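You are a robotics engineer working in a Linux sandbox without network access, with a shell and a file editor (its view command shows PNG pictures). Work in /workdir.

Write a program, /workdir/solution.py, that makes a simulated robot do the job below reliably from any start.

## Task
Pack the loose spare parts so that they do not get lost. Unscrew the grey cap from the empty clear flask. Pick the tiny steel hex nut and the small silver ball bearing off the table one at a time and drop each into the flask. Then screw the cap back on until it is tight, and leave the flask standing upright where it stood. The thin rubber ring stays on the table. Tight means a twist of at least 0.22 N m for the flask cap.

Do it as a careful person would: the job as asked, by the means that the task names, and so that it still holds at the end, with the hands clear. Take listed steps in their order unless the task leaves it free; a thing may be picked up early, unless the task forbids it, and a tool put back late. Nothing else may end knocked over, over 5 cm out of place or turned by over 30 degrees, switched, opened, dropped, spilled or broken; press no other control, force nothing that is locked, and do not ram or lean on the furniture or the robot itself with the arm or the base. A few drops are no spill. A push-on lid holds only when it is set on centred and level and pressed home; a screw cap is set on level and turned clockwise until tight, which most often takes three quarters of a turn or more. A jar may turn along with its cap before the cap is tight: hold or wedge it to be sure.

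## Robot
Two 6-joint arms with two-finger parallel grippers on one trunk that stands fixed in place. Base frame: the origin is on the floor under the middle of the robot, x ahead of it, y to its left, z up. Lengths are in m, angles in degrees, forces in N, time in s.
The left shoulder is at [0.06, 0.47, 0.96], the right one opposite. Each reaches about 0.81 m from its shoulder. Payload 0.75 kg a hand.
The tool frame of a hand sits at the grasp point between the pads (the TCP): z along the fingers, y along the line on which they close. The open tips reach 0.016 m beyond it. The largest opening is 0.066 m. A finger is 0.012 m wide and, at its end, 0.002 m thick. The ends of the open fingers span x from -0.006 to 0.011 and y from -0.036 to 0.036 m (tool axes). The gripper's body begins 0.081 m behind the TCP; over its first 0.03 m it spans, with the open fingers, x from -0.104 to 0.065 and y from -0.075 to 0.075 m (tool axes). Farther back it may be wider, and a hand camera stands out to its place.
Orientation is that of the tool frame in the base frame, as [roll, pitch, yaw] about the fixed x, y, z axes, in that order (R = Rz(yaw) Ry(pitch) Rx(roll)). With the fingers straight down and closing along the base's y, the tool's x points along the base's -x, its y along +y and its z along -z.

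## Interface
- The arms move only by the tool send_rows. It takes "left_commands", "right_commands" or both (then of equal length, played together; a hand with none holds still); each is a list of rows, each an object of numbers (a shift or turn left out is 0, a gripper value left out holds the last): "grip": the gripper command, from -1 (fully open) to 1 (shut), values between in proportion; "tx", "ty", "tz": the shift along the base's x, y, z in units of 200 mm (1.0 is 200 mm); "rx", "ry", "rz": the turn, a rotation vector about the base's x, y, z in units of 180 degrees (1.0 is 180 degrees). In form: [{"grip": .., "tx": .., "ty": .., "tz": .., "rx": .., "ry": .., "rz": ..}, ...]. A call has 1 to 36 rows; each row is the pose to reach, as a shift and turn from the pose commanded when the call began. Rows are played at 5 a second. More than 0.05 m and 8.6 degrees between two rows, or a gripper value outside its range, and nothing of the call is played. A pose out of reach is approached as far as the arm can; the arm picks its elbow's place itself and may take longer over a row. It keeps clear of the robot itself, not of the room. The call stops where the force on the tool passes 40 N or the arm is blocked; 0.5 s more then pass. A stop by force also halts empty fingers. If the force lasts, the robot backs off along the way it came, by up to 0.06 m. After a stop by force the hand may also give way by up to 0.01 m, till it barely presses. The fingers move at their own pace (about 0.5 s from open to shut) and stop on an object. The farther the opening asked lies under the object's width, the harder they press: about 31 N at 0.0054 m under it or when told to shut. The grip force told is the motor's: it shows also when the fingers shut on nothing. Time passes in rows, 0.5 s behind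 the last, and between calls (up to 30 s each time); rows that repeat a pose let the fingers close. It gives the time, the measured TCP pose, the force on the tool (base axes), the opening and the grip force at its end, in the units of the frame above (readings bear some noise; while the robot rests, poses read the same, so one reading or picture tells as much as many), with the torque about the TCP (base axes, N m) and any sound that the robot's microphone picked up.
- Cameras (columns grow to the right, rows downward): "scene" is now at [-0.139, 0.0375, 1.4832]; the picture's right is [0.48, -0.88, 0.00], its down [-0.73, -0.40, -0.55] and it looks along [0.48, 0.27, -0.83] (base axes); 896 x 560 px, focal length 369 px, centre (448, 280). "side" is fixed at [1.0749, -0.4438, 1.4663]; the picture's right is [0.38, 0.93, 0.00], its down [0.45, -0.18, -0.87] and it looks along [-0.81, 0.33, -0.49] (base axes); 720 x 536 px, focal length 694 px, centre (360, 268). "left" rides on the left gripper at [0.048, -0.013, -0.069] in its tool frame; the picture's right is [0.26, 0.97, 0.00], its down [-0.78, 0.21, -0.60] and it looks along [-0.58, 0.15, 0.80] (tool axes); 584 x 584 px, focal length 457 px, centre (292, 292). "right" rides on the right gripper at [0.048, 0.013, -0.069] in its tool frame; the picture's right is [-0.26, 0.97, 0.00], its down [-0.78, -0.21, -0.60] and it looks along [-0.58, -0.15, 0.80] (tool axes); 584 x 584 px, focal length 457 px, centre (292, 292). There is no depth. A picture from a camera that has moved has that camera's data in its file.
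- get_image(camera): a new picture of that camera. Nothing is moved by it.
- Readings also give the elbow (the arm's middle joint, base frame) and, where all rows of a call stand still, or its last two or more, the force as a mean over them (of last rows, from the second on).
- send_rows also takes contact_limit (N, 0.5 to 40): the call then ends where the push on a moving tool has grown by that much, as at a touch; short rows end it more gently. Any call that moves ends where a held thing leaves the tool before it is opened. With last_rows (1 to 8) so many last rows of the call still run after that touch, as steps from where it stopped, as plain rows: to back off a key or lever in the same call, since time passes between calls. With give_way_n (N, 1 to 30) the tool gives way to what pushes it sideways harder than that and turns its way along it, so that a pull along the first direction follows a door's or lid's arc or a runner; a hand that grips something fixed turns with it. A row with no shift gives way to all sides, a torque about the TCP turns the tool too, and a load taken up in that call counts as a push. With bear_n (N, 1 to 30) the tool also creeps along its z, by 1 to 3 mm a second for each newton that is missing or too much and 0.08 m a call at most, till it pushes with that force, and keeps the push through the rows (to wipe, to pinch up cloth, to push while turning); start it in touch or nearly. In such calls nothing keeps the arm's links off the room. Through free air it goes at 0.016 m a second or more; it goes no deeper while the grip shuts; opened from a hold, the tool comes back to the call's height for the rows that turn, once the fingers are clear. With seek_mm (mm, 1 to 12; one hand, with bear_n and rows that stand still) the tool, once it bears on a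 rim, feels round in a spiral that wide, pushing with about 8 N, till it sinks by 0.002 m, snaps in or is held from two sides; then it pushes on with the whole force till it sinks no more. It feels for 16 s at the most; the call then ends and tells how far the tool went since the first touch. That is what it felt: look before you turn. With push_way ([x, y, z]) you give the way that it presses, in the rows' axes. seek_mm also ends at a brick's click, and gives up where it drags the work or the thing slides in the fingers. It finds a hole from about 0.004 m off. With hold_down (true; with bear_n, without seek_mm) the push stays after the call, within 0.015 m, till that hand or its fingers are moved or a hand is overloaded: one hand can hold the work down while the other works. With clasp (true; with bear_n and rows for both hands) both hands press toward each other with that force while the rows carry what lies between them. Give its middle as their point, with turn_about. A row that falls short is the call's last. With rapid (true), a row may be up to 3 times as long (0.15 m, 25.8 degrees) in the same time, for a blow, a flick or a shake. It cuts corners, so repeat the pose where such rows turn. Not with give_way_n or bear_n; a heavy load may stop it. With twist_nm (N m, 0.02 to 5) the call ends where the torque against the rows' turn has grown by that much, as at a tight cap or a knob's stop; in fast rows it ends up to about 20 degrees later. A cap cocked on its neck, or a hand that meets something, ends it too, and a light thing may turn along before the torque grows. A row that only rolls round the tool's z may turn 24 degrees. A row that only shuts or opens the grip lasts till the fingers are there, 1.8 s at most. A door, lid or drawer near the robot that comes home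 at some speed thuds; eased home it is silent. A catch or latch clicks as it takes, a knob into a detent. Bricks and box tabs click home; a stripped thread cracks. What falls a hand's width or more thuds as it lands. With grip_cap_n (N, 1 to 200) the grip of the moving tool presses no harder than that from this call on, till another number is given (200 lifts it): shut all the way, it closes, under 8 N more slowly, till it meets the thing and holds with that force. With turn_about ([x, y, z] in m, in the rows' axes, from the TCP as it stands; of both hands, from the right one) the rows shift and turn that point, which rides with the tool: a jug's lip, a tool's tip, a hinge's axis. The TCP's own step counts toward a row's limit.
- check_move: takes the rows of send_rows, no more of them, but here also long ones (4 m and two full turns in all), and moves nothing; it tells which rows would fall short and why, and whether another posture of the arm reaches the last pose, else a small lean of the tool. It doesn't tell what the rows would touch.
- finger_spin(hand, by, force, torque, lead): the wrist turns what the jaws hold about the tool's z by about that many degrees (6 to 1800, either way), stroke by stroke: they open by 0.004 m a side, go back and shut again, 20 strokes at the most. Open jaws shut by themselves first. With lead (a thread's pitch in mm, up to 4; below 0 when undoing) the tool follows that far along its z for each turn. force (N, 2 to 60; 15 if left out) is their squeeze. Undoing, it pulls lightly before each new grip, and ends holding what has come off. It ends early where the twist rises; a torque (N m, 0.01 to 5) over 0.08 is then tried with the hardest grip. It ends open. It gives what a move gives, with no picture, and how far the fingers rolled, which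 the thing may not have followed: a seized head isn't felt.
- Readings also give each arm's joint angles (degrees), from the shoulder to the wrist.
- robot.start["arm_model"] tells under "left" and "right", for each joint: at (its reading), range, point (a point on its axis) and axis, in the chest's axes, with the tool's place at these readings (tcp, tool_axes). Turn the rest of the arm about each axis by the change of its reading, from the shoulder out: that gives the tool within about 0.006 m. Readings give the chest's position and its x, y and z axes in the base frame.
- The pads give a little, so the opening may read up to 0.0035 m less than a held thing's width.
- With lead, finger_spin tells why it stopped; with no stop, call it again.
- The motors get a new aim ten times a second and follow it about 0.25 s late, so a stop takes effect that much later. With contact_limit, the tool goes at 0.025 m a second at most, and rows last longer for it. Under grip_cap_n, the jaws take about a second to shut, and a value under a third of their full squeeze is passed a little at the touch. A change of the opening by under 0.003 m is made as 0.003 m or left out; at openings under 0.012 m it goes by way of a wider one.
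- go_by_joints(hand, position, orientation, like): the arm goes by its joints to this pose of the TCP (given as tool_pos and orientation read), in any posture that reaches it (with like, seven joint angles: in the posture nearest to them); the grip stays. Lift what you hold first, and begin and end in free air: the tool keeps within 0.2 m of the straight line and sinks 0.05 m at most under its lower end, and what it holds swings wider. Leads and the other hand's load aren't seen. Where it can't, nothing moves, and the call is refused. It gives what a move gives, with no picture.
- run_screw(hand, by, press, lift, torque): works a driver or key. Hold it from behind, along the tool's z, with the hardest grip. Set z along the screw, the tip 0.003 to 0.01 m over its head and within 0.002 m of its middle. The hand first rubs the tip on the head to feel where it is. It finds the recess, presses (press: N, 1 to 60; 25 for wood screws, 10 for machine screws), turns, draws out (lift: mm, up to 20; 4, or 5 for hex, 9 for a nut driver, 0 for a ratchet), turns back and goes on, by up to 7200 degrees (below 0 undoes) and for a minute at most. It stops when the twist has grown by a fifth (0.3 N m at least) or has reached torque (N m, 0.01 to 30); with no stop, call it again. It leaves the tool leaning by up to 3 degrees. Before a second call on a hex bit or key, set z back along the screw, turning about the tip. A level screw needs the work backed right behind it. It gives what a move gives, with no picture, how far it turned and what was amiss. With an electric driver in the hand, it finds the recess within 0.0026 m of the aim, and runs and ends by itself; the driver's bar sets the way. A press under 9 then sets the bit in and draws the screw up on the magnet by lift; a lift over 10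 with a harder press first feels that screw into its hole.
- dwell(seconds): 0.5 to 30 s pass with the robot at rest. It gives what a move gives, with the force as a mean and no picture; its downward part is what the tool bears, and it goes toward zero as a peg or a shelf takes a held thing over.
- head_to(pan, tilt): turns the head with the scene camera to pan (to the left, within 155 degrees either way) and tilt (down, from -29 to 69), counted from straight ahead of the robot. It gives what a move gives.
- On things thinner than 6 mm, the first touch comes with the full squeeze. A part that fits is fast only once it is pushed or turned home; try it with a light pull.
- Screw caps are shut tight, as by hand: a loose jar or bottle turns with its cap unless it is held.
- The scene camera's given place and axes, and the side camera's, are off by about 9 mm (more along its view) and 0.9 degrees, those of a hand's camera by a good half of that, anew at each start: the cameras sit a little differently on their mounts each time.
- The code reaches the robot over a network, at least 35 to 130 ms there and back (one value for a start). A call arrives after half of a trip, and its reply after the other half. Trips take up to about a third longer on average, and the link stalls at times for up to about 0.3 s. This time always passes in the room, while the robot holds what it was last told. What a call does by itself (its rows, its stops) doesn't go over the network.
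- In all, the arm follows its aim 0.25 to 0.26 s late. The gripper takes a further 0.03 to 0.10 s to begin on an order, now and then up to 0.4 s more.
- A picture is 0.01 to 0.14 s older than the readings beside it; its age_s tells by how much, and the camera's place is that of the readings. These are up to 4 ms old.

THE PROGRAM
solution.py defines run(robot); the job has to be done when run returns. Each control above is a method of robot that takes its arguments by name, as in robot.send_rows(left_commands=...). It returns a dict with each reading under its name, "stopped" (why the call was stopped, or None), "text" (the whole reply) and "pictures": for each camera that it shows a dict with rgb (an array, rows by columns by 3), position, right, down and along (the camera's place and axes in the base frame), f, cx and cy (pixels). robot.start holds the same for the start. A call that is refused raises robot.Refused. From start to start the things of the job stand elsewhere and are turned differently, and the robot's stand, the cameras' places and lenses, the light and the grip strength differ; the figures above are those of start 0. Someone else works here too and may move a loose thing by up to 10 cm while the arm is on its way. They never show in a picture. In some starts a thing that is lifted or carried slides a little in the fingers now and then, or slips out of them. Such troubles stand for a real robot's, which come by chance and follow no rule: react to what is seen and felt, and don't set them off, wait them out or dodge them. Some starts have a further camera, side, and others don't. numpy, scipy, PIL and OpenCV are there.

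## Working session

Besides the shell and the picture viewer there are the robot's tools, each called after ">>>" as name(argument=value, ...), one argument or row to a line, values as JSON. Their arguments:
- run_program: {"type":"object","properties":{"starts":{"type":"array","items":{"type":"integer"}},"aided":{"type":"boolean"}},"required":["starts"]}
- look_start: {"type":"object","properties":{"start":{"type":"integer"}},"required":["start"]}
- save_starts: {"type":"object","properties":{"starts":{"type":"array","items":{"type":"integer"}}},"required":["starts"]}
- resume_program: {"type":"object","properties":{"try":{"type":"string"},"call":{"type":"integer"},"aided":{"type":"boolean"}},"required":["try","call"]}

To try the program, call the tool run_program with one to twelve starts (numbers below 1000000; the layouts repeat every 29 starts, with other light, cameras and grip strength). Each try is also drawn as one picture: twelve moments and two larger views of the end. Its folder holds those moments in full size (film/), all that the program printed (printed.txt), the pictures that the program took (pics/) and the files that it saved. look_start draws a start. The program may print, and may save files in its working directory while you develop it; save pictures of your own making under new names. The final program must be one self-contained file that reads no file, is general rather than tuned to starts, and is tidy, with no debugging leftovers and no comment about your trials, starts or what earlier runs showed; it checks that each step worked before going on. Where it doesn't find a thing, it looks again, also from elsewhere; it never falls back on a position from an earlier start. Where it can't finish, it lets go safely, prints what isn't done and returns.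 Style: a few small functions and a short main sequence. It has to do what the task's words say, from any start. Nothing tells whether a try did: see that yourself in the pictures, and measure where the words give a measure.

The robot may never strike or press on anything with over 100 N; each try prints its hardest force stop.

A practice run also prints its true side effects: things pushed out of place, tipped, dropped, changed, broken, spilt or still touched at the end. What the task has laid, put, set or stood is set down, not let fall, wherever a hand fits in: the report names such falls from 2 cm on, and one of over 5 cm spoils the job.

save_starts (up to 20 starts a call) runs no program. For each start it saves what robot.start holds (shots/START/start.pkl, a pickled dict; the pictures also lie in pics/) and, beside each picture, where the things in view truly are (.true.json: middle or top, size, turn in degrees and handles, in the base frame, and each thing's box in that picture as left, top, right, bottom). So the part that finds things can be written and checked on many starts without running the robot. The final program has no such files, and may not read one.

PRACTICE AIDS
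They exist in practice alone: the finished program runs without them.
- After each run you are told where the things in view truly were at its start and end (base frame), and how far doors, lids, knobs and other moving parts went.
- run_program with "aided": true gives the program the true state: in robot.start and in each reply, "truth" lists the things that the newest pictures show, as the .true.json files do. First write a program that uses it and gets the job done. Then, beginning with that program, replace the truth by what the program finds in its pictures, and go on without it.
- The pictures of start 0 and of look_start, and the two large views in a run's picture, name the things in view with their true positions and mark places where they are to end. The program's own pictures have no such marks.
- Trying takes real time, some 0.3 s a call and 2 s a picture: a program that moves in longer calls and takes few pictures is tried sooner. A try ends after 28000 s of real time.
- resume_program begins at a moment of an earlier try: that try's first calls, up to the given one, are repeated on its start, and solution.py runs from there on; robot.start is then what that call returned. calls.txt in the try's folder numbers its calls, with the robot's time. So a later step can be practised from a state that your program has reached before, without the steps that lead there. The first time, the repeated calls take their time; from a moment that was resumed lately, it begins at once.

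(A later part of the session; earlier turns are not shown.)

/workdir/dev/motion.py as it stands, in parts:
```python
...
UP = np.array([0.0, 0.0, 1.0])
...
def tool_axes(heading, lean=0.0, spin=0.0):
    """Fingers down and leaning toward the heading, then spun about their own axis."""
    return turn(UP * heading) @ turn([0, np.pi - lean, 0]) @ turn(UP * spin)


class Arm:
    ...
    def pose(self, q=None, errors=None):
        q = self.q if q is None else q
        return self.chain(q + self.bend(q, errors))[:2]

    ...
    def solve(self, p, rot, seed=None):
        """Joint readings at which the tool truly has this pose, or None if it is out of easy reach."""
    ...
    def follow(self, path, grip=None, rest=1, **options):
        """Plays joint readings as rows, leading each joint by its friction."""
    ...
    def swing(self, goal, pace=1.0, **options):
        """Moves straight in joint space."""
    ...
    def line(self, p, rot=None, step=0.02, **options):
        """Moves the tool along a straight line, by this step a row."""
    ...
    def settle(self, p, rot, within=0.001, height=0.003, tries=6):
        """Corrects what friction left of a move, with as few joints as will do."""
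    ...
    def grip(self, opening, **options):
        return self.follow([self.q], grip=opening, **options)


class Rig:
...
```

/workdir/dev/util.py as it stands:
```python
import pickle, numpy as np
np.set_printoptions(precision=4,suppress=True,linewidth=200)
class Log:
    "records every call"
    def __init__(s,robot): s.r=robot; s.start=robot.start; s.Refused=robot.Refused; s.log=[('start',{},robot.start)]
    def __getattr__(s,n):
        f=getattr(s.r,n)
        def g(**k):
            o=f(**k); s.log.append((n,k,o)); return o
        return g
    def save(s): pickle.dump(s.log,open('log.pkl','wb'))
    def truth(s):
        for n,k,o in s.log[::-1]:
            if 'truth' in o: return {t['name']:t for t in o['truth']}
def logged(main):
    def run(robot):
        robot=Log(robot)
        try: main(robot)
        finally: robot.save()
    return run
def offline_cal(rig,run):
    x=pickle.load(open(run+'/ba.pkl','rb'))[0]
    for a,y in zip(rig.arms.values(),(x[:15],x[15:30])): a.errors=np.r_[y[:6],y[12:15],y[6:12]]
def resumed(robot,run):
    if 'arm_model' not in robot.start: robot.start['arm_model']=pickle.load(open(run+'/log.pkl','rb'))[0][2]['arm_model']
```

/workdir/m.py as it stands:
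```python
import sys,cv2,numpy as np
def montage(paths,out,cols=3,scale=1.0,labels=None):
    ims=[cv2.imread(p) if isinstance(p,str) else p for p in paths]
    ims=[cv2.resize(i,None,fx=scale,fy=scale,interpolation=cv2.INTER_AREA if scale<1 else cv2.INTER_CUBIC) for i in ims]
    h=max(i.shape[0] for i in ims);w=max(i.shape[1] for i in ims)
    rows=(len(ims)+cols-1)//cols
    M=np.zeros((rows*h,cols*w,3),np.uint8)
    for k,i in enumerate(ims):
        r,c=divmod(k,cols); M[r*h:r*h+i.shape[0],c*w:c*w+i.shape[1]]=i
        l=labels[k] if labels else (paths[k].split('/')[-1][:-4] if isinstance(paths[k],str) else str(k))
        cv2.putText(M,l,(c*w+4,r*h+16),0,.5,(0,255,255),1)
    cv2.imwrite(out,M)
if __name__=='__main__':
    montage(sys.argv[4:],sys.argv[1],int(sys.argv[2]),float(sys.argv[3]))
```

View /workdir/start0/pics/000_scene.png

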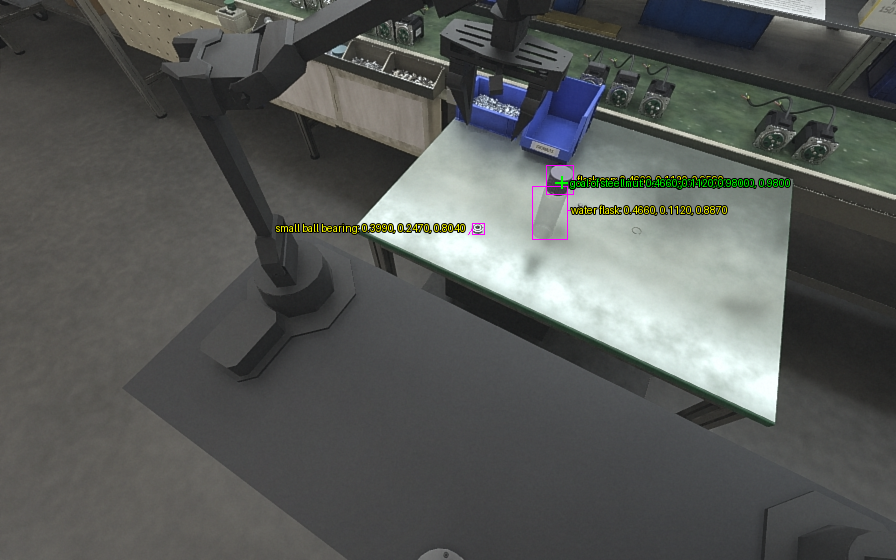

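```bash
cd /workdir; cat runs/007_start0/solution.py; cat runs/007_start0/printed.txt | cut -c1-260 | tail -50; tail -5 runs/008_start0/printed.txt | cut -c1-400
```

```text
import sys; sys.path.insert(0,'/workdir/dev')
from motion import *
from util import *
@logged
def run(robot):
    rig=Rig(robot); offline_cal(rig,'/workdir/runs/004_start0'); W,H=rig.arms['left'],rig.arms['right']
    OFF=np.array([-.0038,-.0015,-.002])
    def head(a,p): return np.arctan2(*(p-a.shoulder)[1::-1])
    def show(tag,a,p=None,R=None):
        p1,R1=a.pose(); print(len(robot.log)-1,tag,a.side,p1,'err mm',None if p is None else ((p1-p)*1e3).round(1),None if R is None else np.degrees(turn_vector(R1@R.T)).round(1),'w',a.width,'F',a.force,'tw %.2f'%a.twist)
    def truth(cam='side'):
        robot.get_image(camera=cam); t=robot.truth(); print('   ',[(k[-5:],v['centre'],v['yaw'],v['tilt']) for k,v in t.items() if 'flask' in k])
    F=np.array([.466,.112,.885])+OFF; R=tool_axes(head(H,F),np.radians(81)); pre=F-R[:,2]*.07
    H.swing(H.solve(pre+[0,0,.1],R)); H.line(pre,R); show('pre',H,pre,R); H.settle(pre,R); show('pre',H,pre,R)
    H.line(F,R,step=.01); show('at',H,F,R); H.settle(F,R); show('at',H,F,R)
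    H.grip(0,rest=4); show('grip',H,F,R); truth()
    G=np.array([.43,.14,.885])+OFF; R2=tool_axes(head(H,G),np.radians(81))
    H.line(F+UP*.02,R,step=.007); H.line(G+UP*.02,R2,step=.01); show('carry',H,G,R2)
    H.line(G-UP*.004,R2,step=.005); show('down',H,G,R2); truth()
    C=np.array([*robot.truth()['flask cap']['centre'][:2],.966])+OFF
    pre=C+UP*.045; Rw=tool_axes(head(W,C),0,0); q=W.solve(pre,Rw); q[5]=np.radians(-165); Rw=W.pose(q)[1]
    W.swing(W.solve(pre+UP*.03,Rw,q)); W.line(pre,Rw); W.settle(pre,Rw); show('pre',W,pre,Rw)
    for k in range(2):
        W.line(C,Rw,step=.01); show('at',W,C,Rw); W.settle(C,Rw); show('at',W,C,Rw); truth('left')
        W.grip(0,rest=4); show('grip',W,C,Rw)
        for d in [30]+[60]*5:
            n=int(np.ceil(d/6)); q=W.q.copy()
            W.follow([q+np.radians([0,0,0,0,0,d])*(i+1)/n for i in range(n)]); show('turn %.1f'%np.degrees(W.q[5]),W,C); truth()
        if k==0:
            W.grip(.06,rest=2); q=W.q.copy(); q[5]=np.radians(-165); W.swing(q); truth(); C=C+UP*.004
    p,Rw=W.pose()
    for i in range(3):
        W.line(p+UP*.004*(i+1),Rw); show('lift',W,p); show('lift',H,G); truth()
    W.line(p+UP*.05,Rw,step=.008); show('lift',W,p); truth(); truth('left'); truth('right')
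    D=np.array([.33,.20,.8+(p[2]-.947)])
    R3=tool_axes(head(W,D),0,0); q=W.solve(np.r_[D[:2],p[2]+.05],R3,W.q*[1,1,1,1,1,0]); W.swing(q); W.line(D+UP*.02,R3); show('over',W,D,R3); truth()
    [('flask', [0.431, 0.14, 0.887], -170.0, 0), ('k cap', [0.432, 0.14, 0.96], -170.0, 0)]
16 pre left [0.4285 0.1383 1.0082] err mm [ 0.3 -0.2 -0.8] [-0.3  0.  -0.1] w 0.066 F [ 19.8 -17.1   6. ] tw 0.04
17 at left [0.4305 0.1379 0.9653] err mm [ 2.3 -0.6  1.3] [-0.1 -0.5  0.2] w 0.066 F [ 2.3 -0.8  6.2] tw 0.03
19 at left [0.4278 0.1388 0.962 ] err mm [-0.4  0.3 -2. ] [-0.2  0.1  0. ] w 0.066 F [ 15.6 -14.1   0.6] tw 0.02
    [('flask', [0.432, 0.141, 0.887], -170.0, 0), ('k cap', [0.432, 0.141, 0.96], -170.0, 0)]
21 grip left [0.4284 0.14   0.9635] err mm [ 0.2  1.5 -0.5] [-0.1  0.   0.1] w 0.0422 F [ 5.2 -4.  -0.1] tw 0.01
22 turn -135.4 left [0.4282 0.1407 0.9637] err mm [ 0.   2.2 -0.3] None w 0.0422 F [ 9.  -6.8  0.2] tw 0.04
    [('flask', [0.431, 0.141, 0.887], -170.0, 1), ('k cap', [0.431, 0.141, 0.96], -141.0, 0)]
24 turn -75.6 left [0.4288 0.1415 0.964 ] err mm [0.6 3.  0. ] None w 0.0422 F [12.  -9.2  1.1] tw 0.05
    [('flask', [0.432, 0.141, 0.887], -170.0, 0), ('k cap', [0.432, 0.141, 0.961], -81.0, 0)]
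26 turn -15.2 left [0.4279 0.1411 0.9649] err mm [-0.3  2.6  0.9] None w 0.0422 F [ 15.5 -11.5   2.1] tw 0.08
    [('flask', [0.432, 0.141, 0.887], -170.0, 0), ('k cap', [0.432, 0.141, 0.961], -21.0, 0)]
28 turn 44.9 left [0.4271 0.1409 0.9656] err mm [-1.1  2.4  1.6] None w 0.0422 F [-0.3  1.3 -5.8] tw 0.07
    [('flask', [0.432, 0.141, 0.887], -170.0, 0), ('k cap', [0.432, 0.141, 0.962], 39.0, 0)]
30 turn 105.1 left [0.4271 0.1412 0.9664] err mm [-1.1  2.7  2.4] None w 0.0422 F [ 5.4 -3.8 -1.9] tw 0.07
    [('flask', [0.432, 0.141, 0.887], -170.0, 1), ('k cap', [0.431, 0.142, 0.963], 100.0, 1)]
32 turn 165.2 left [0.4279 0.141  0.9672] err mm [-0.3  2.5  3.2] None w 0.0422 F [-3.3  2.6 -7.3] tw 0.05
    [('flask', [0.432, 0.141, 0.887], -170.0, 0), ('k cap', [0.431, 0.142, 0.964], 160.0, 1)]
    [('flask', [0.432, 0.141, 0.887], -170.0, 0), ('k cap', [0.432, 0.142, 0.963], 157.0, 0)]
38 at left [0.4282 0.1394 0.967 ] err mm [-0.   0.9 -1. ] [-0.3 -0.3 -0.1] w 0.0601 F [-15.3  14.4  -4.3] tw -0.03
38 at left [0.4282 0.1394 0.967 ] err mm [-0.   0.9 -1. ] [-0.3 -0.3 -0.1] w 0.0601 F [-15.3  14.4  -4.3] tw -0.03
    [('flask', [0.432, 0.141, 0.887], -170.0, 0), ('k cap', [0.432, 0.142, 0.963], 157.0, 0)]
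40 grip left [0.4288 0.14   0.9672] err mm [ 0.6  1.5 -0.8] [ 0.1  0.  -0. ] w 0.0416 F [-14.2  15.    0.6] tw 0.03
41 turn -135.2 left [0.4293 0.1402 0.9672] err mm [ 1.1  1.7 -0.8] None w 0.0416 F [-4.8  5.   2. ] tw 0.02
    [('flask', [0.432, 0.141, 0.887], -170.0, 1), ('k cap', [0.432, 0.14, 0.963], -174.0, 1)]
43 turn -75.4 left [0.4297 0.1403 0.9673] err mm [ 1.5  1.8 -0.7] None w 0.0416 F [-6.   7.   1.9] tw 0.02
    [('flask', [0.433, 0.141, 0.887], -170.0, 1), ('k cap', [0.433, 0.14, 0.963], -114.0, 0)]
45 turn -15.1 left [0.4293 0.14   0.9674] err mm [ 1.1  1.5 -0.6] None w 0.0416 F [-1.   2.5  3.4] tw 0.05
    [('flask', [0.433, 0.141, 0.887], -170.0, 1), ('k cap', [0.434, 0.139, 0.963], -54.0, 1)]
47 turn 45.2 left [0.4289 0.1389 0.9675] err mm [ 0.7  0.4 -0.5] None w 0.0416 F [-16.6  14.   -0.4] tw 0.04
    [('flask', [0.433, 0.141, 0.887], -170.0, 1), ('k cap', [0.434, 0.139, 0.963], 6.0, 1)]
49 turn 105.3 left [0.4286 0.1384 0.9673] err mm [ 0.4 -0.1 -0.7] None w 0.0416 F [-13.6  11.7  -1. ] tw 0.01
    [('flask', [0.433, 0.141, 0.887], -170.0, 1), ('k cap', [0.433, 0.139, 0.963], 66.0, 1)]
51 turn 165.4 left [0.4291 0.1386 0.9672] err mm [ 0.9  0.1 -0.8] None w 0.0416 F [1.4 0.8 4.3] tw 0.08
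    [('flask', [0.433, 0.141, 0.887], -170.0, 1), ('k cap', [0.432, 0.14, 0.963], 126.0, 1)]
53 lift left [0.4296 0.138  0.9745] err mm [ 0.5 -0.6  7.3] None w 0.0426 F [-3.1  3.  -7. ] tw 0.01
53 lift right [0.4279 0.1407 0.8815] err mm [ 1.7  2.2 -1.5] None w 0.0449 F [-0.8 -1.1  2.9] tw 0.06
    [('flask', [0.433, 0.141, 0.887], -170.0, 1), ('k cap', [0.432, 0.139, 0.97], 125.0, 1)]
55 lift left [0.4287 0.1384 0.9748] err mm [-0.4 -0.2  7.6] None w 0.0416 F [ 7.8 -6.4 -2.9] tw 0.04
55 lift right [0.4277 0.1409 0.8815] err mm [ 1.5  2.4 -1.5] None w 0.0449 F [0.  0.1 2.4] tw 0.01
    [('flask', [0.432, 0.141, 0.887], -170.0, 1), ('k cap', [0.432, 0.14, 0.97], 125.0, 1)]
57 lift left [0.429  0.1382 0.979 ] err mm [-0.1 -0.4 11.8] None w 0.0416 F [ 1.8  0.4 -8.3] tw 0.02
57 lift right [0.4275 0.141  0.8815] err mm [ 1.3  2.5 -1.5] None w 0.0449 F [ 0.5 -1.5  2.4] tw -0.12
    [('flask', [0.432, 0.141, 0.887], -170.0, 0), ('k cap', [0.432, 0.139, 0.974], 125.0, 1)]
59 lift left [0.4295 0.1375 1.0161] err mm [ 0.4 -1.2 48.9] None w 0.0416 F [-18.8  14.2  -9. ] tw -0.01
    [('flask', [0.432, 0.141, 0.887], -170.0, 0), ('k cap', [0.432, 0.139, 1.012], 125.0, 0)]
    [('flask', [0.432, 0.141, 0.887], -170.0, 0), ('k cap', [0.432, 0.139, 1.012], 125.0, 0)]
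    [('flask', [0.432, 0.141, 0.887], -170.0, 0), ('k cap', [0.432, 0.139, 1.012], 125.0, 0)]
64 over left [0.3421 0.1883 0.8679] err mm [ 12.1 -11.7  47.7] [-3.6 -4.  -0.5] w 0.0416 F [-5.   3.4 31.7] tw 0.15
    [('flask', [0.435, 0.139, 0.887], -171.0, 2), ('k cap', [0.347, 0.187, 0.863], -46.0, 5)]
heard: thud
    [('flask', [0.432, 0.139, 0.887], -171.0, 0), ('aring', [0.437, 0.142, 0.808], 97.0, 0), ('l nut', [0.418, 0.136, 0.806], -178.0, 0), ('k cap', [0.526, 0.272, 0.818], -24.0, 0)]
    [('flask', [0.432, 0.139, 0.887], -171.0, 0), ('aring', [0.437, 0.142, 0.808], 97.0, 0), ('l nut', [0.418, 0.136, 0.806], -178.0, 0), ('k cap', [0.526, 0.272, 0.818], -24.0, 0)]
    [('flask', [0.432, 0.139, 0.887], -171.0, 0), ('aring', [0.437, 0.142, 0.808], 97.0, 0), ('l nut', [0.418, 0.136, 0.806], -178.0, 0), ('k cap', [0.526, 0.272, 0.818], -24.0, 0)]
    [('flask', [0.432, 0.139, 0.887], -171.0, 0), ('aring', [0.437, 0.142, 0.808], 97.0, 0), ('l nut', [0.418, 0.136, 0.806], -178.0, 0), ('k cap', [0.526, 0.272, 0.818], -24.0, 0)]
```

```bash
cd /workdir; cat > solution.py <<'EOF'
import sys; sys.path.insert(0,'/workdir/dev')
from motion import *
from util import *
@logged
def run(robot):
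    resumed(robot,'/workdir/runs/007_start0')
    rig=Rig(robot); offline_cal(rig,'/workdir/runs/004_start0'); W,H=rig.arms['left'],rig.arms['right']
    OFF=np.array([-.0038,-.0015,-.002])
    def head(a,p): return np.arctan2(*(p-a.shoulder)[1::-1])
    def show(tag,a,p=None,R=None):
        p1,R1=a.pose(); print(len(robot.log)-1,tag,a.side[0],p1,None if p is None else ((p1-p)*1e3).round(1),'w',a.width,'F',a.force,'tw %.2f'%a.twist)
    def truth(cam='side'):
        robot.get_image(camera=cam); t=robot.truth(); print('   ',[(k[-5:],v['centre'],v['yaw'],v['tilt']) for k,v in t.items() if k[-5:] in('flask','k cap')])
    p,R=W.pose(); W.line(p+[0,.08,.03],R,grip=.066)
    F=np.array([.432,.139,.885])+OFF; R=tool_axes(head(H,F),np.radians(81)); pre=F-R[:,2]*.07
    H.swing(H.solve(pre+[0,0,.1],R)); H.line(pre,R); H.settle(pre,R); truth('right')
    H.line(F,R,step=.01); H.settle(F,R); H.grip(0,rest=4); show('grip',H,F,R); truth()
    D=np.array([.526,.272,.826])+OFF; R3=tool_axes(head(W,D),0,0)
    W.swing(W.solve(np.r_[D[:2],1.03],R3)); W.line(D+UP*.05,R3); W.settle(D+UP*.05,R3); truth('left'); W.line(D,R3,step=.01); W.settle(D,R3); truth('left')
    W.grip(0,rest=3); show('cap',W,D,R3); truth('left'); W.line(np.r_[D[:2],1.03],R3); truth('left')
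    C=np.array([*robot.truth()['water flask']['centre'][:2],0]) if 0 else np.array([.432,.139,.974])+OFF
    Rw=tool_axes(head(W,C),0,0); q=W.solve(C+UP*.05,Rw); q[5]=np.radians(165); Rw=W.pose(q)[1]
    W.swing(q); truth('left'); W.line(C+UP*.035,Rw); W.settle(C+UP*.035,Rw); show('pre',W,C,Rw); truth('left'); truth('right'); truth()
    for h in(.02,.01,.004,0,-.004,-.008):
        W.line(C+UP*h,Rw,step=.005); show('h %.3f'%h,W,C,Rw); truth()
    for i in range(8):
        q=W.q.copy(); d=-40; n=7
        o=W.follow([q+np.radians([0,0,0,0,0,d])*(i+1)/n for i in range(n)],twist_nm=.35); show('turn %.1f %s'%(np.degrees(W.q[5]),o['stopped']),W,C); truth()
        if o['stopped']: break
EOF
```

```text
(no output)
```

>>> resume_program(
  try="008_start0",
  call=140,
  aided=true,
)

```text
start 0: the program ran to its end; ended at 255 s after 58 calls; force stops 2, the hardest at 40 N; side effects: water flask is still touched; water flask/cap is still touched; picture: runs/009_start0/film.png
truly, at the start (base frame, m): water flask middle [0.466, 0.112, 0.887], turned -174.0 degrees; small ball bearing middle [0.399, 0.247, 0.804], turned -53.0 degrees; steel nut middle [0.592, 0.061, 0.802], turned 111.0 degrees; flask cap middle [0.466, 0.112, 0.959], turned -174.0 degrees
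truly, at the end (base frame, m): water flask middle [0.435, 0.139, 0.888], turned -173.0 degrees; small ball bearing middle [0.435, 0.145, 0.812], turned -141.0 degrees; steel nut middle [0.435, 0.144, 0.807], turned 71.0 degrees; flask cap middle [0.435, 0.135, 0.989], turned 165.0 degrees; o-ring middle [0.58, -0.081, 0.801], turned -90.0 degrees; parts bin middle [0.805, 0.205, 0.863], turned -90.0 degrees
], -173.0, 1), ('k cap', [0.43, 0.14, 0.992], 125.0, 2)]
33 h 0.010 l [0.4294 0.1367 0.999 ] [ 1.2 -0.8 27. ] w 0.0416 F [ 8.8 -8.1 25.4] tw 0.03
    [('flask', [0.435, 0.14, 0.887], -173.0, 1), ('k cap', [0.431, 0.139, 0.992], 125.0, 2)]
35 h 0.004 l [0.4298 0.1359 0.9976] [ 1.6 -1.6 25.6] w 0.0416 F [-8.6  6.1 28.9] tw 0.01
    [('flask', [0.435, 0.14, 0.887], -173.0, 2), ('k cap', [0.432, 0.138, 0.991], 125.0, 3)]
37 h 0.000 l [0.4307 0.1357 0.9978] [ 2.5 -1.8 25.8] w 0.0419 F [ 8.  -5.9  7.9] tw 0.03
    [('flask', [0.436, 0.14, 0.887], -173.0, 2), ('k cap', [0.433, 0.138, 0.991], 125.0, 4)]
39 h -0.004 l [0.4319 0.135  0.9968] [ 3.7 -2.5 24.8] w 0.0419 F [ 9.6 -8.3 35.8] tw -0.01
    [('flask', [0.436, 0.139, 0.887], -173.0, 2), ('k cap', [0.434, 0.137, 0.991], 125.0, 4)]
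41 h -0.008 l [0.4326 0.135  0.9972] [ 4.4 -2.5 25.2] w 0.0419 F [ 3.7 -3.3  4.3] tw 0.01
    [('flask', [0.436, 0.139, 0.888], -173.0, 2), ('k cap', [0.435, 0.137, 0.991], 125.0, 5)]
43 turn 125.2 None l [0.4322 0.135  0.9983] [ 4.  -2.5 26.3] w 0.0419 F [-8.1  7.9 -3.7] tw -0.00
    [('flask', [0.436, 0.14, 0.888], -173.0, 2), ('k cap', [0.436, 0.138, 0.992], 86.0, 7)]
45 turn 85.8 None l [0.4322 0.1354 0.9952] [ 4.  -2.1 23.2] w 0.0419 F [ 0.9  0.4 -0.6] tw -0.04
    [('flask', [0.437, 0.139, 0.888], -173.0, 3), ('k cap', [0.438, 0.137, 0.989], 46.0, 8)]
47 turn 45.5 None l [0.4332 0.1359 0.9936] [ 5.  -1.6 21.6] w 0.0419 F [10.4 -6.9  4.1] tw -0.06
    [('flask', [0.439, 0.138, 0.888], -174.0, 3), ('k cap', [0.44, 0.136, 0.987], 6.0, 9)]
49 turn 5.6 None l [0.4336 0.1367 0.9922] [ 5.4 -0.8 20.2] w 0.0419 F [ 8.8 -5.1  2.6] tw -0.02
    [('flask', [0.44, 0.137, 0.888], -174.0, 3), ('k cap', [0.44, 0.135, 0.986], -34.0, 7)]
51 turn -34.9 None l [0.4341 0.1376 0.9925] [ 5.9  0.1 20.5] w 0.0419 F [-8.4  8.5 -6.6] tw -0.05
    [('flask', [0.439, 0.137, 0.888], -174.0, 3), ('k cap', [0.439, 0.134, 0.986], -75.0, 5)]
53 turn -75.2 None l [0.4343 0.1372 0.9928] [ 6.1 -0.3 20.8] w 0.0419 F [ 2.3 -0.8 -0.5] tw -0.07
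    [('flask', [0.438, 0.138, 0.888], -173.0, 3), ('k cap', [0.438, 0.134, 0.987], -115.0, 3)]
55 turn -115.1 None l [0.4339 0.1365 0.9958] [ 5.7 -1.  23.8] w 0.0419 F [ 2.  -0.2 -0.4] tw -0.02
    [('flask', [0.437, 0.139, 0.888], -173.0, 3), ('k cap', [0.436, 0.135, 0.989], -155.0, 1)]
57 turn -155.3 None l [0.4334 0.1348 0.9953] [ 5.2 -2.7 23.3] w 0.0419 F [ 5.1 -3.3  1.3] tw -0.05
    [('flask', [0.435, 0.139, 0.888], -173.0, 3), ('k cap', [0.435, 0.135, 0.989], 165.0, 3)]
```

```bash
cd /workdir; head -24 runs/009_start0/printed.txt | cut -c1-250; ls runs/009_start0/pics/*.png; python3 m.py v/a.png 4 0.8 $(ls runs/009_start0/pics/*.png | grep -E 'left|right')
```

```text
    [('flask', [0.432, 0.142, 0.887], -170.0, 0), ('k cap', [0.528, 0.27, 0.818], -23.0, 0)]
9 grip r [0.428  0.1381 0.8829] [-0.2  0.6 -0.1] w 0.0449 F [-6.  -9.2  7. ] tw 0.03
    [('flask', [0.434, 0.14, 0.887], -173.0, 1), ('k cap', [0.528, 0.27, 0.818], -23.0, 0)]
    [('flask', [0.434, 0.14, 0.887], -173.0, 1), ('k cap', [0.528, 0.27, 0.818], -23.0, 0)]
    [('flask', [0.434, 0.14, 0.887], -173.0, 1), ('k cap', [0.528, 0.27, 0.818], -23.0, 0)]
21 cap l [0.5224 0.2721 0.8244] [0.2 1.6 0.4] w 0.0416 F [ 2.3 -1.5  8. ] tw 0.10
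    [('flask', [0.434, 0.14, 0.887], -173.0, 1), ('k cap', [0.529, 0.272, 0.818], -23.0, 0)]
    [('flask', [0.434, 0.14, 0.887], -173.0, 1), ('k cap', [0.528, 0.27, 1.025], -22.0, 0)]
    [('flask', [0.434, 0.141, 0.887], -173.0, 1), ('k cap', [0.429, 0.139, 1.013], 125.0, 1)]
27 pre l [0.4273 0.1374 1.0064] [-0.9 -0.1 34.4] w 0.0416 F [ 4.  -4.2  5.8] tw 0.03
    [('flask', [0.434, 0.141, 0.887], -173.0, 1), ('k cap', [0.429, 0.14, 0.999], 126.0, 0)]
    [('flask', [0.434, 0.141, 0.887], -173.0, 1), ('k cap', [0.429, 0.14, 0.999], 126.0, 0)]
    [('flask', [0.434, 0.141, 0.887], -173.0, 1), ('k cap', [0.429, 0.14, 0.999], 126.0, 0)]
31 h 0.020 l [0.4278 0.1381 0.9998] [-0.4  0.6 27.8] w 0.0416 F [ 16.2 -15.4   9.5] tw -0.02
    [('flask', [0.434, 0.141, 0.887], -173.0, 1), ('k cap', [0.43, 0.14, 0.992], 125.0, 2)]
33 h 0.010 l [0.4294 0.1367 0.999 ] [ 1.2 -0.8 27. ] w 0.0416 F [ 8.8 -8.1 25.4] tw 0.03
    [('flask', [0.435, 0.14, 0.887], -173.0, 1), ('k cap', [0.431, 0.139, 0.992], 125.0, 2)]
35 h 0.004 l [0.4298 0.1359 0.9976] [ 1.6 -1.6 25.6] w 0.0416 F [-8.6  6.1 28.9] tw 0.01
    [('flask', [0.435, 0.14, 0.887], -173.0, 2), ('k cap', [0.432, 0.138, 0.991], 125.0, 3)]
37 h 0.000 l [0.4307 0.1357 0.9978] [ 2.5 -1.8 25.8] w 0.0419 F [ 8.  -5.9  7.9] tw 0.03
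    [('flask', [0.436, 0.14, 0.887], -173.0, 2), ('k cap', [0.433, 0.138, 0.991], 125.0, 4)]
39 h -0.004 l [0.4319 0.135  0.9968] [ 3.7 -2.5 24.8] w 0.0419 F [ 9.6 -8.3 35.8] tw -0.01
    [('flask', [0.436, 0.139, 0.887], -173.0, 2), ('k cap', [0.434, 0.137, 0.991], 125.0, 4)]
41 h -0.008 l [0.4326 0.135  0.9972] [ 4.4 -2.5 25.2] w 0.0419 F [ 3.7 -3.3  4.3] tw 0.01
runs/009_start0/pics/168_side.png
runs/009_start0/pics/174_right.png
runs/009_start0/pics/179_side.png
runs/009_start0/pics/188_left.png
runs/009_start0/pics/190_left.png
runs/009_start0/pics/192_left.png
runs/009_start0/pics/194_left.png
runs/009_start0/pics/197_left.png
runs/009_start0/pics/199_left.png
runs/009_start0/pics/200_right.png
runs/009_start0/pics/201_side.png
runs/009_start0/pics/203_side.png
runs/009_start0/pics/205_side.png
runs/009_start0/pics/208_side.png
runs/009_start0/pics/210_side.png
runs/009_start0/pics/212_side.png
runs/009_start0/pics/214_side.png
runs/009_start0/pics/216_side.png
runs/009_start0/pics/218_side.png
runs/009_start0/pics/220_side.png
runs/009_start0/pics/223_side.png
runs/009_start0/pics/225_side.png
runs/009_start0/pics/227_side.png
runs/009_start0/pics/229_side.png
runs/009_start0/pics/231_side.png
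```

View /workdir/v/a.png

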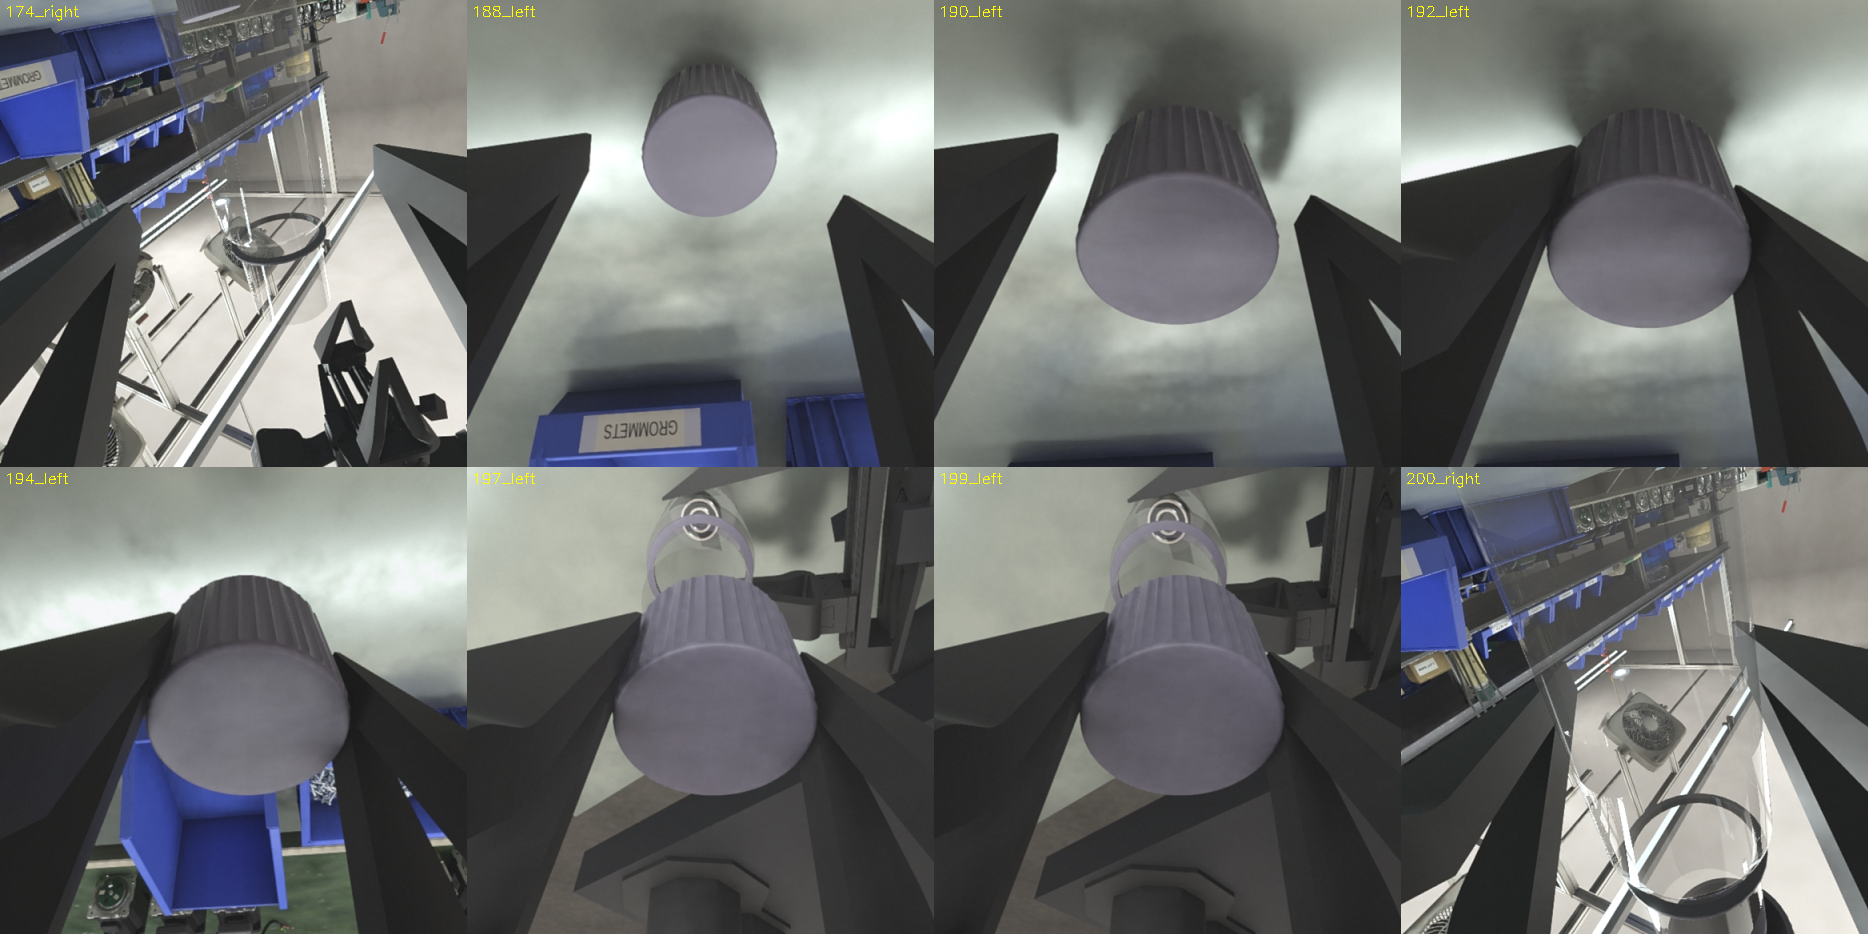

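```bash
cd /workdir; python3 m.py v/a.png 4 0.8 runs/008_start0/pics/{084,088,090,093,095,111,116,119,130,143,145,147}_left.png; python3 dev/ba.py runs/004_start0 runs/004_start6; cat runs/004_start0/solution.py
```

```text
runs/004_start0 median 0.27505740182707 0.7914645974781765
dq [ 1.31  0.27  0.31 -3.04  0.21  1.78] +- [0.03 0.06 0.08 0.01 0.02 1.  ] 
  t [ 0.71 -3.5   3.42] [0.33 0.85 0.24] r [ 0.12 -0.95 -0.1 ] sag deg/m [-0.05 -0.38  0.65] [0.05 0.16 0.29]
dq [-1.11  0.01 -0.01  2.2   2.38  0.14] +- [0.02 0.07 0.12 0.01 0.03 1.01] 
  t [ 3.78 -3.85 -0.26] [0.29 0.94 0.33] r [ 0.14 -0.06  0.18] sag deg/m [0.38 0.23 0.19] [0.05 0.25 0.42]
[ 0.21  2.91  0.24  0.    0.2   0.29  0.21  0.23  0.22  0.21  0.3   0.23  0.14  0.23  0.54  0.31  0.67  0.33  0.28  0.42  0.36  0.4   1.72  0.26  0.26  0.36  0.25  0.39  0.55  0.37  0.28  0.22  0.47
  0.26  0.    0.5   0.79  0.24  0.54  0.71  0.24  0.22  0.28 10.01  0.52  0.41  0.43  0.21  0.18]
runs/004_start6 median 0.31110226777305555 0.7456626061277224
dq [-1.41 -0.42  0.27  5.35 -1.42  1.46] +- [0.04 0.08 0.11 0.01 0.03 1.  ] 
  t [-1.67  0.96  2.52] [0.31 0.84 0.36] r [-0.17  0.07 -0.41] sag deg/m [ 0.28  0.12 -1.1 ] [0.06 0.22 0.4 ]
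dq [-0.4  -0.2   0.35 -0.58  0.9   2.41] +- [0.03 0.09 0.15 0.01 0.04 1.01] 
  t [-0.72  1.79 -2.6 ] [0.4  0.87 0.37] r [0.22 0.29 0.54] sag deg/m [0.07 0.49 0.2 ] [0.07 0.32 0.53]
[  0.25 188.8    0.21   0.     0.2    0.31   0.43   0.25   0.35   0.28   0.31   0.24   0.18   0.35   3.48   0.44   0.     0.47   0.36   0.35   0.37   0.15   1.13   0.22   0.33   0.3    0.33   0.31
   0.51   0.34   0.31   0.3    0.49   0.32   0.     1.58   0.3    0.26   0.35   0.     0.26   0.23   0.59   0.     0.85   0.41   1.17   0.26   0.19]
import sys; sys.path.insert(0,'/workdir/dev')
from kin import *
def run(robot):
    robot=Log(robot)
    try: main(robot)
    finally: robot.save()
def main(robot):
    rng=np.random.default_rng(1)
    K={s:Kin(robot.start,s) for s in('left','right')}
    Q={s:readq(robot.start,s) for s in K}
    def rows(s,q1):
        k=K[s];q0=Q[s];p0,R0=k.fk(q0)
        for n in range(1,37):
            P=[k.fk(q0+(q1-q0)*i/n) for i in range(n+1)]
            if all(np.linalg.norm(a[0]-b[0])<.045 and np.linalg.norm(lg(b[1]@a[1].T))<np.radians(8) for a,b in zip(P,P[1:])): break
        Q[s]=q1
        return [dict(zip(['tx','ty','tz','rx','ry','rz'],map(float,np.r_[(p-p0)/.2,lg(R@R0.T)/np.pi]))) for p,R in P[1:]]
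    def go(s,q):
        r=rows(s,q); o=robot.send_rows(**{s+'_commands':r+[r[-1]]*2})
        if o['stopped']: print(o['stopped'])
    D=np.diag([-1.,1,-1])
    def park(s):
        sg=1 if s=='left' else -1
        go(s,K[s].ik(np.array([.3,.47*sg,1.16]),D,Q[s])[0])
    park('left');park('right')
    robot.head_to(pan=0,tilt=42); robot.get_image(camera='scene')
    C=np.array([[.26,.97,0],[-.78,.21,-.6],[-.58,.15,.8]])
    for s in K:
        sg=1 if s=='left' else -1
        n=0
        while n<22:
            p=rng.uniform([.2,-.0,1.06],[.55,.4,1.25])*[1,sg,1]
            yaw=np.radians(rng.uniform(-80,25))*sg
            R=rv([0,0,yaw])@rv(np.radians([rng.uniform(-25,25),rng.uniform(-25,30),0]))@D
            q,ok=K[s].ik(p,R,Q[s])
            al=R@(C[2]*[1,sg,1]); cp=p+R@np.array([.048,0,-.069]); hit=cp+al*(.8-cp[2])/al[2]
            if not ok or q[2]<.5 or abs(q[4])<.4 or al[2]>-.4 or not(.42<hit[0]<.8 and abs(hit[1])<.2): continue
            go(s,q); robot.get_image(camera=s); n+=1
        park(s)
    for s in K:
        for j in range(6):
            for d in [3,-1,-1,-1,-1,1]:
                go(s,Q[s]+np.radians(d)*np.eye(6)[j])
        break
```

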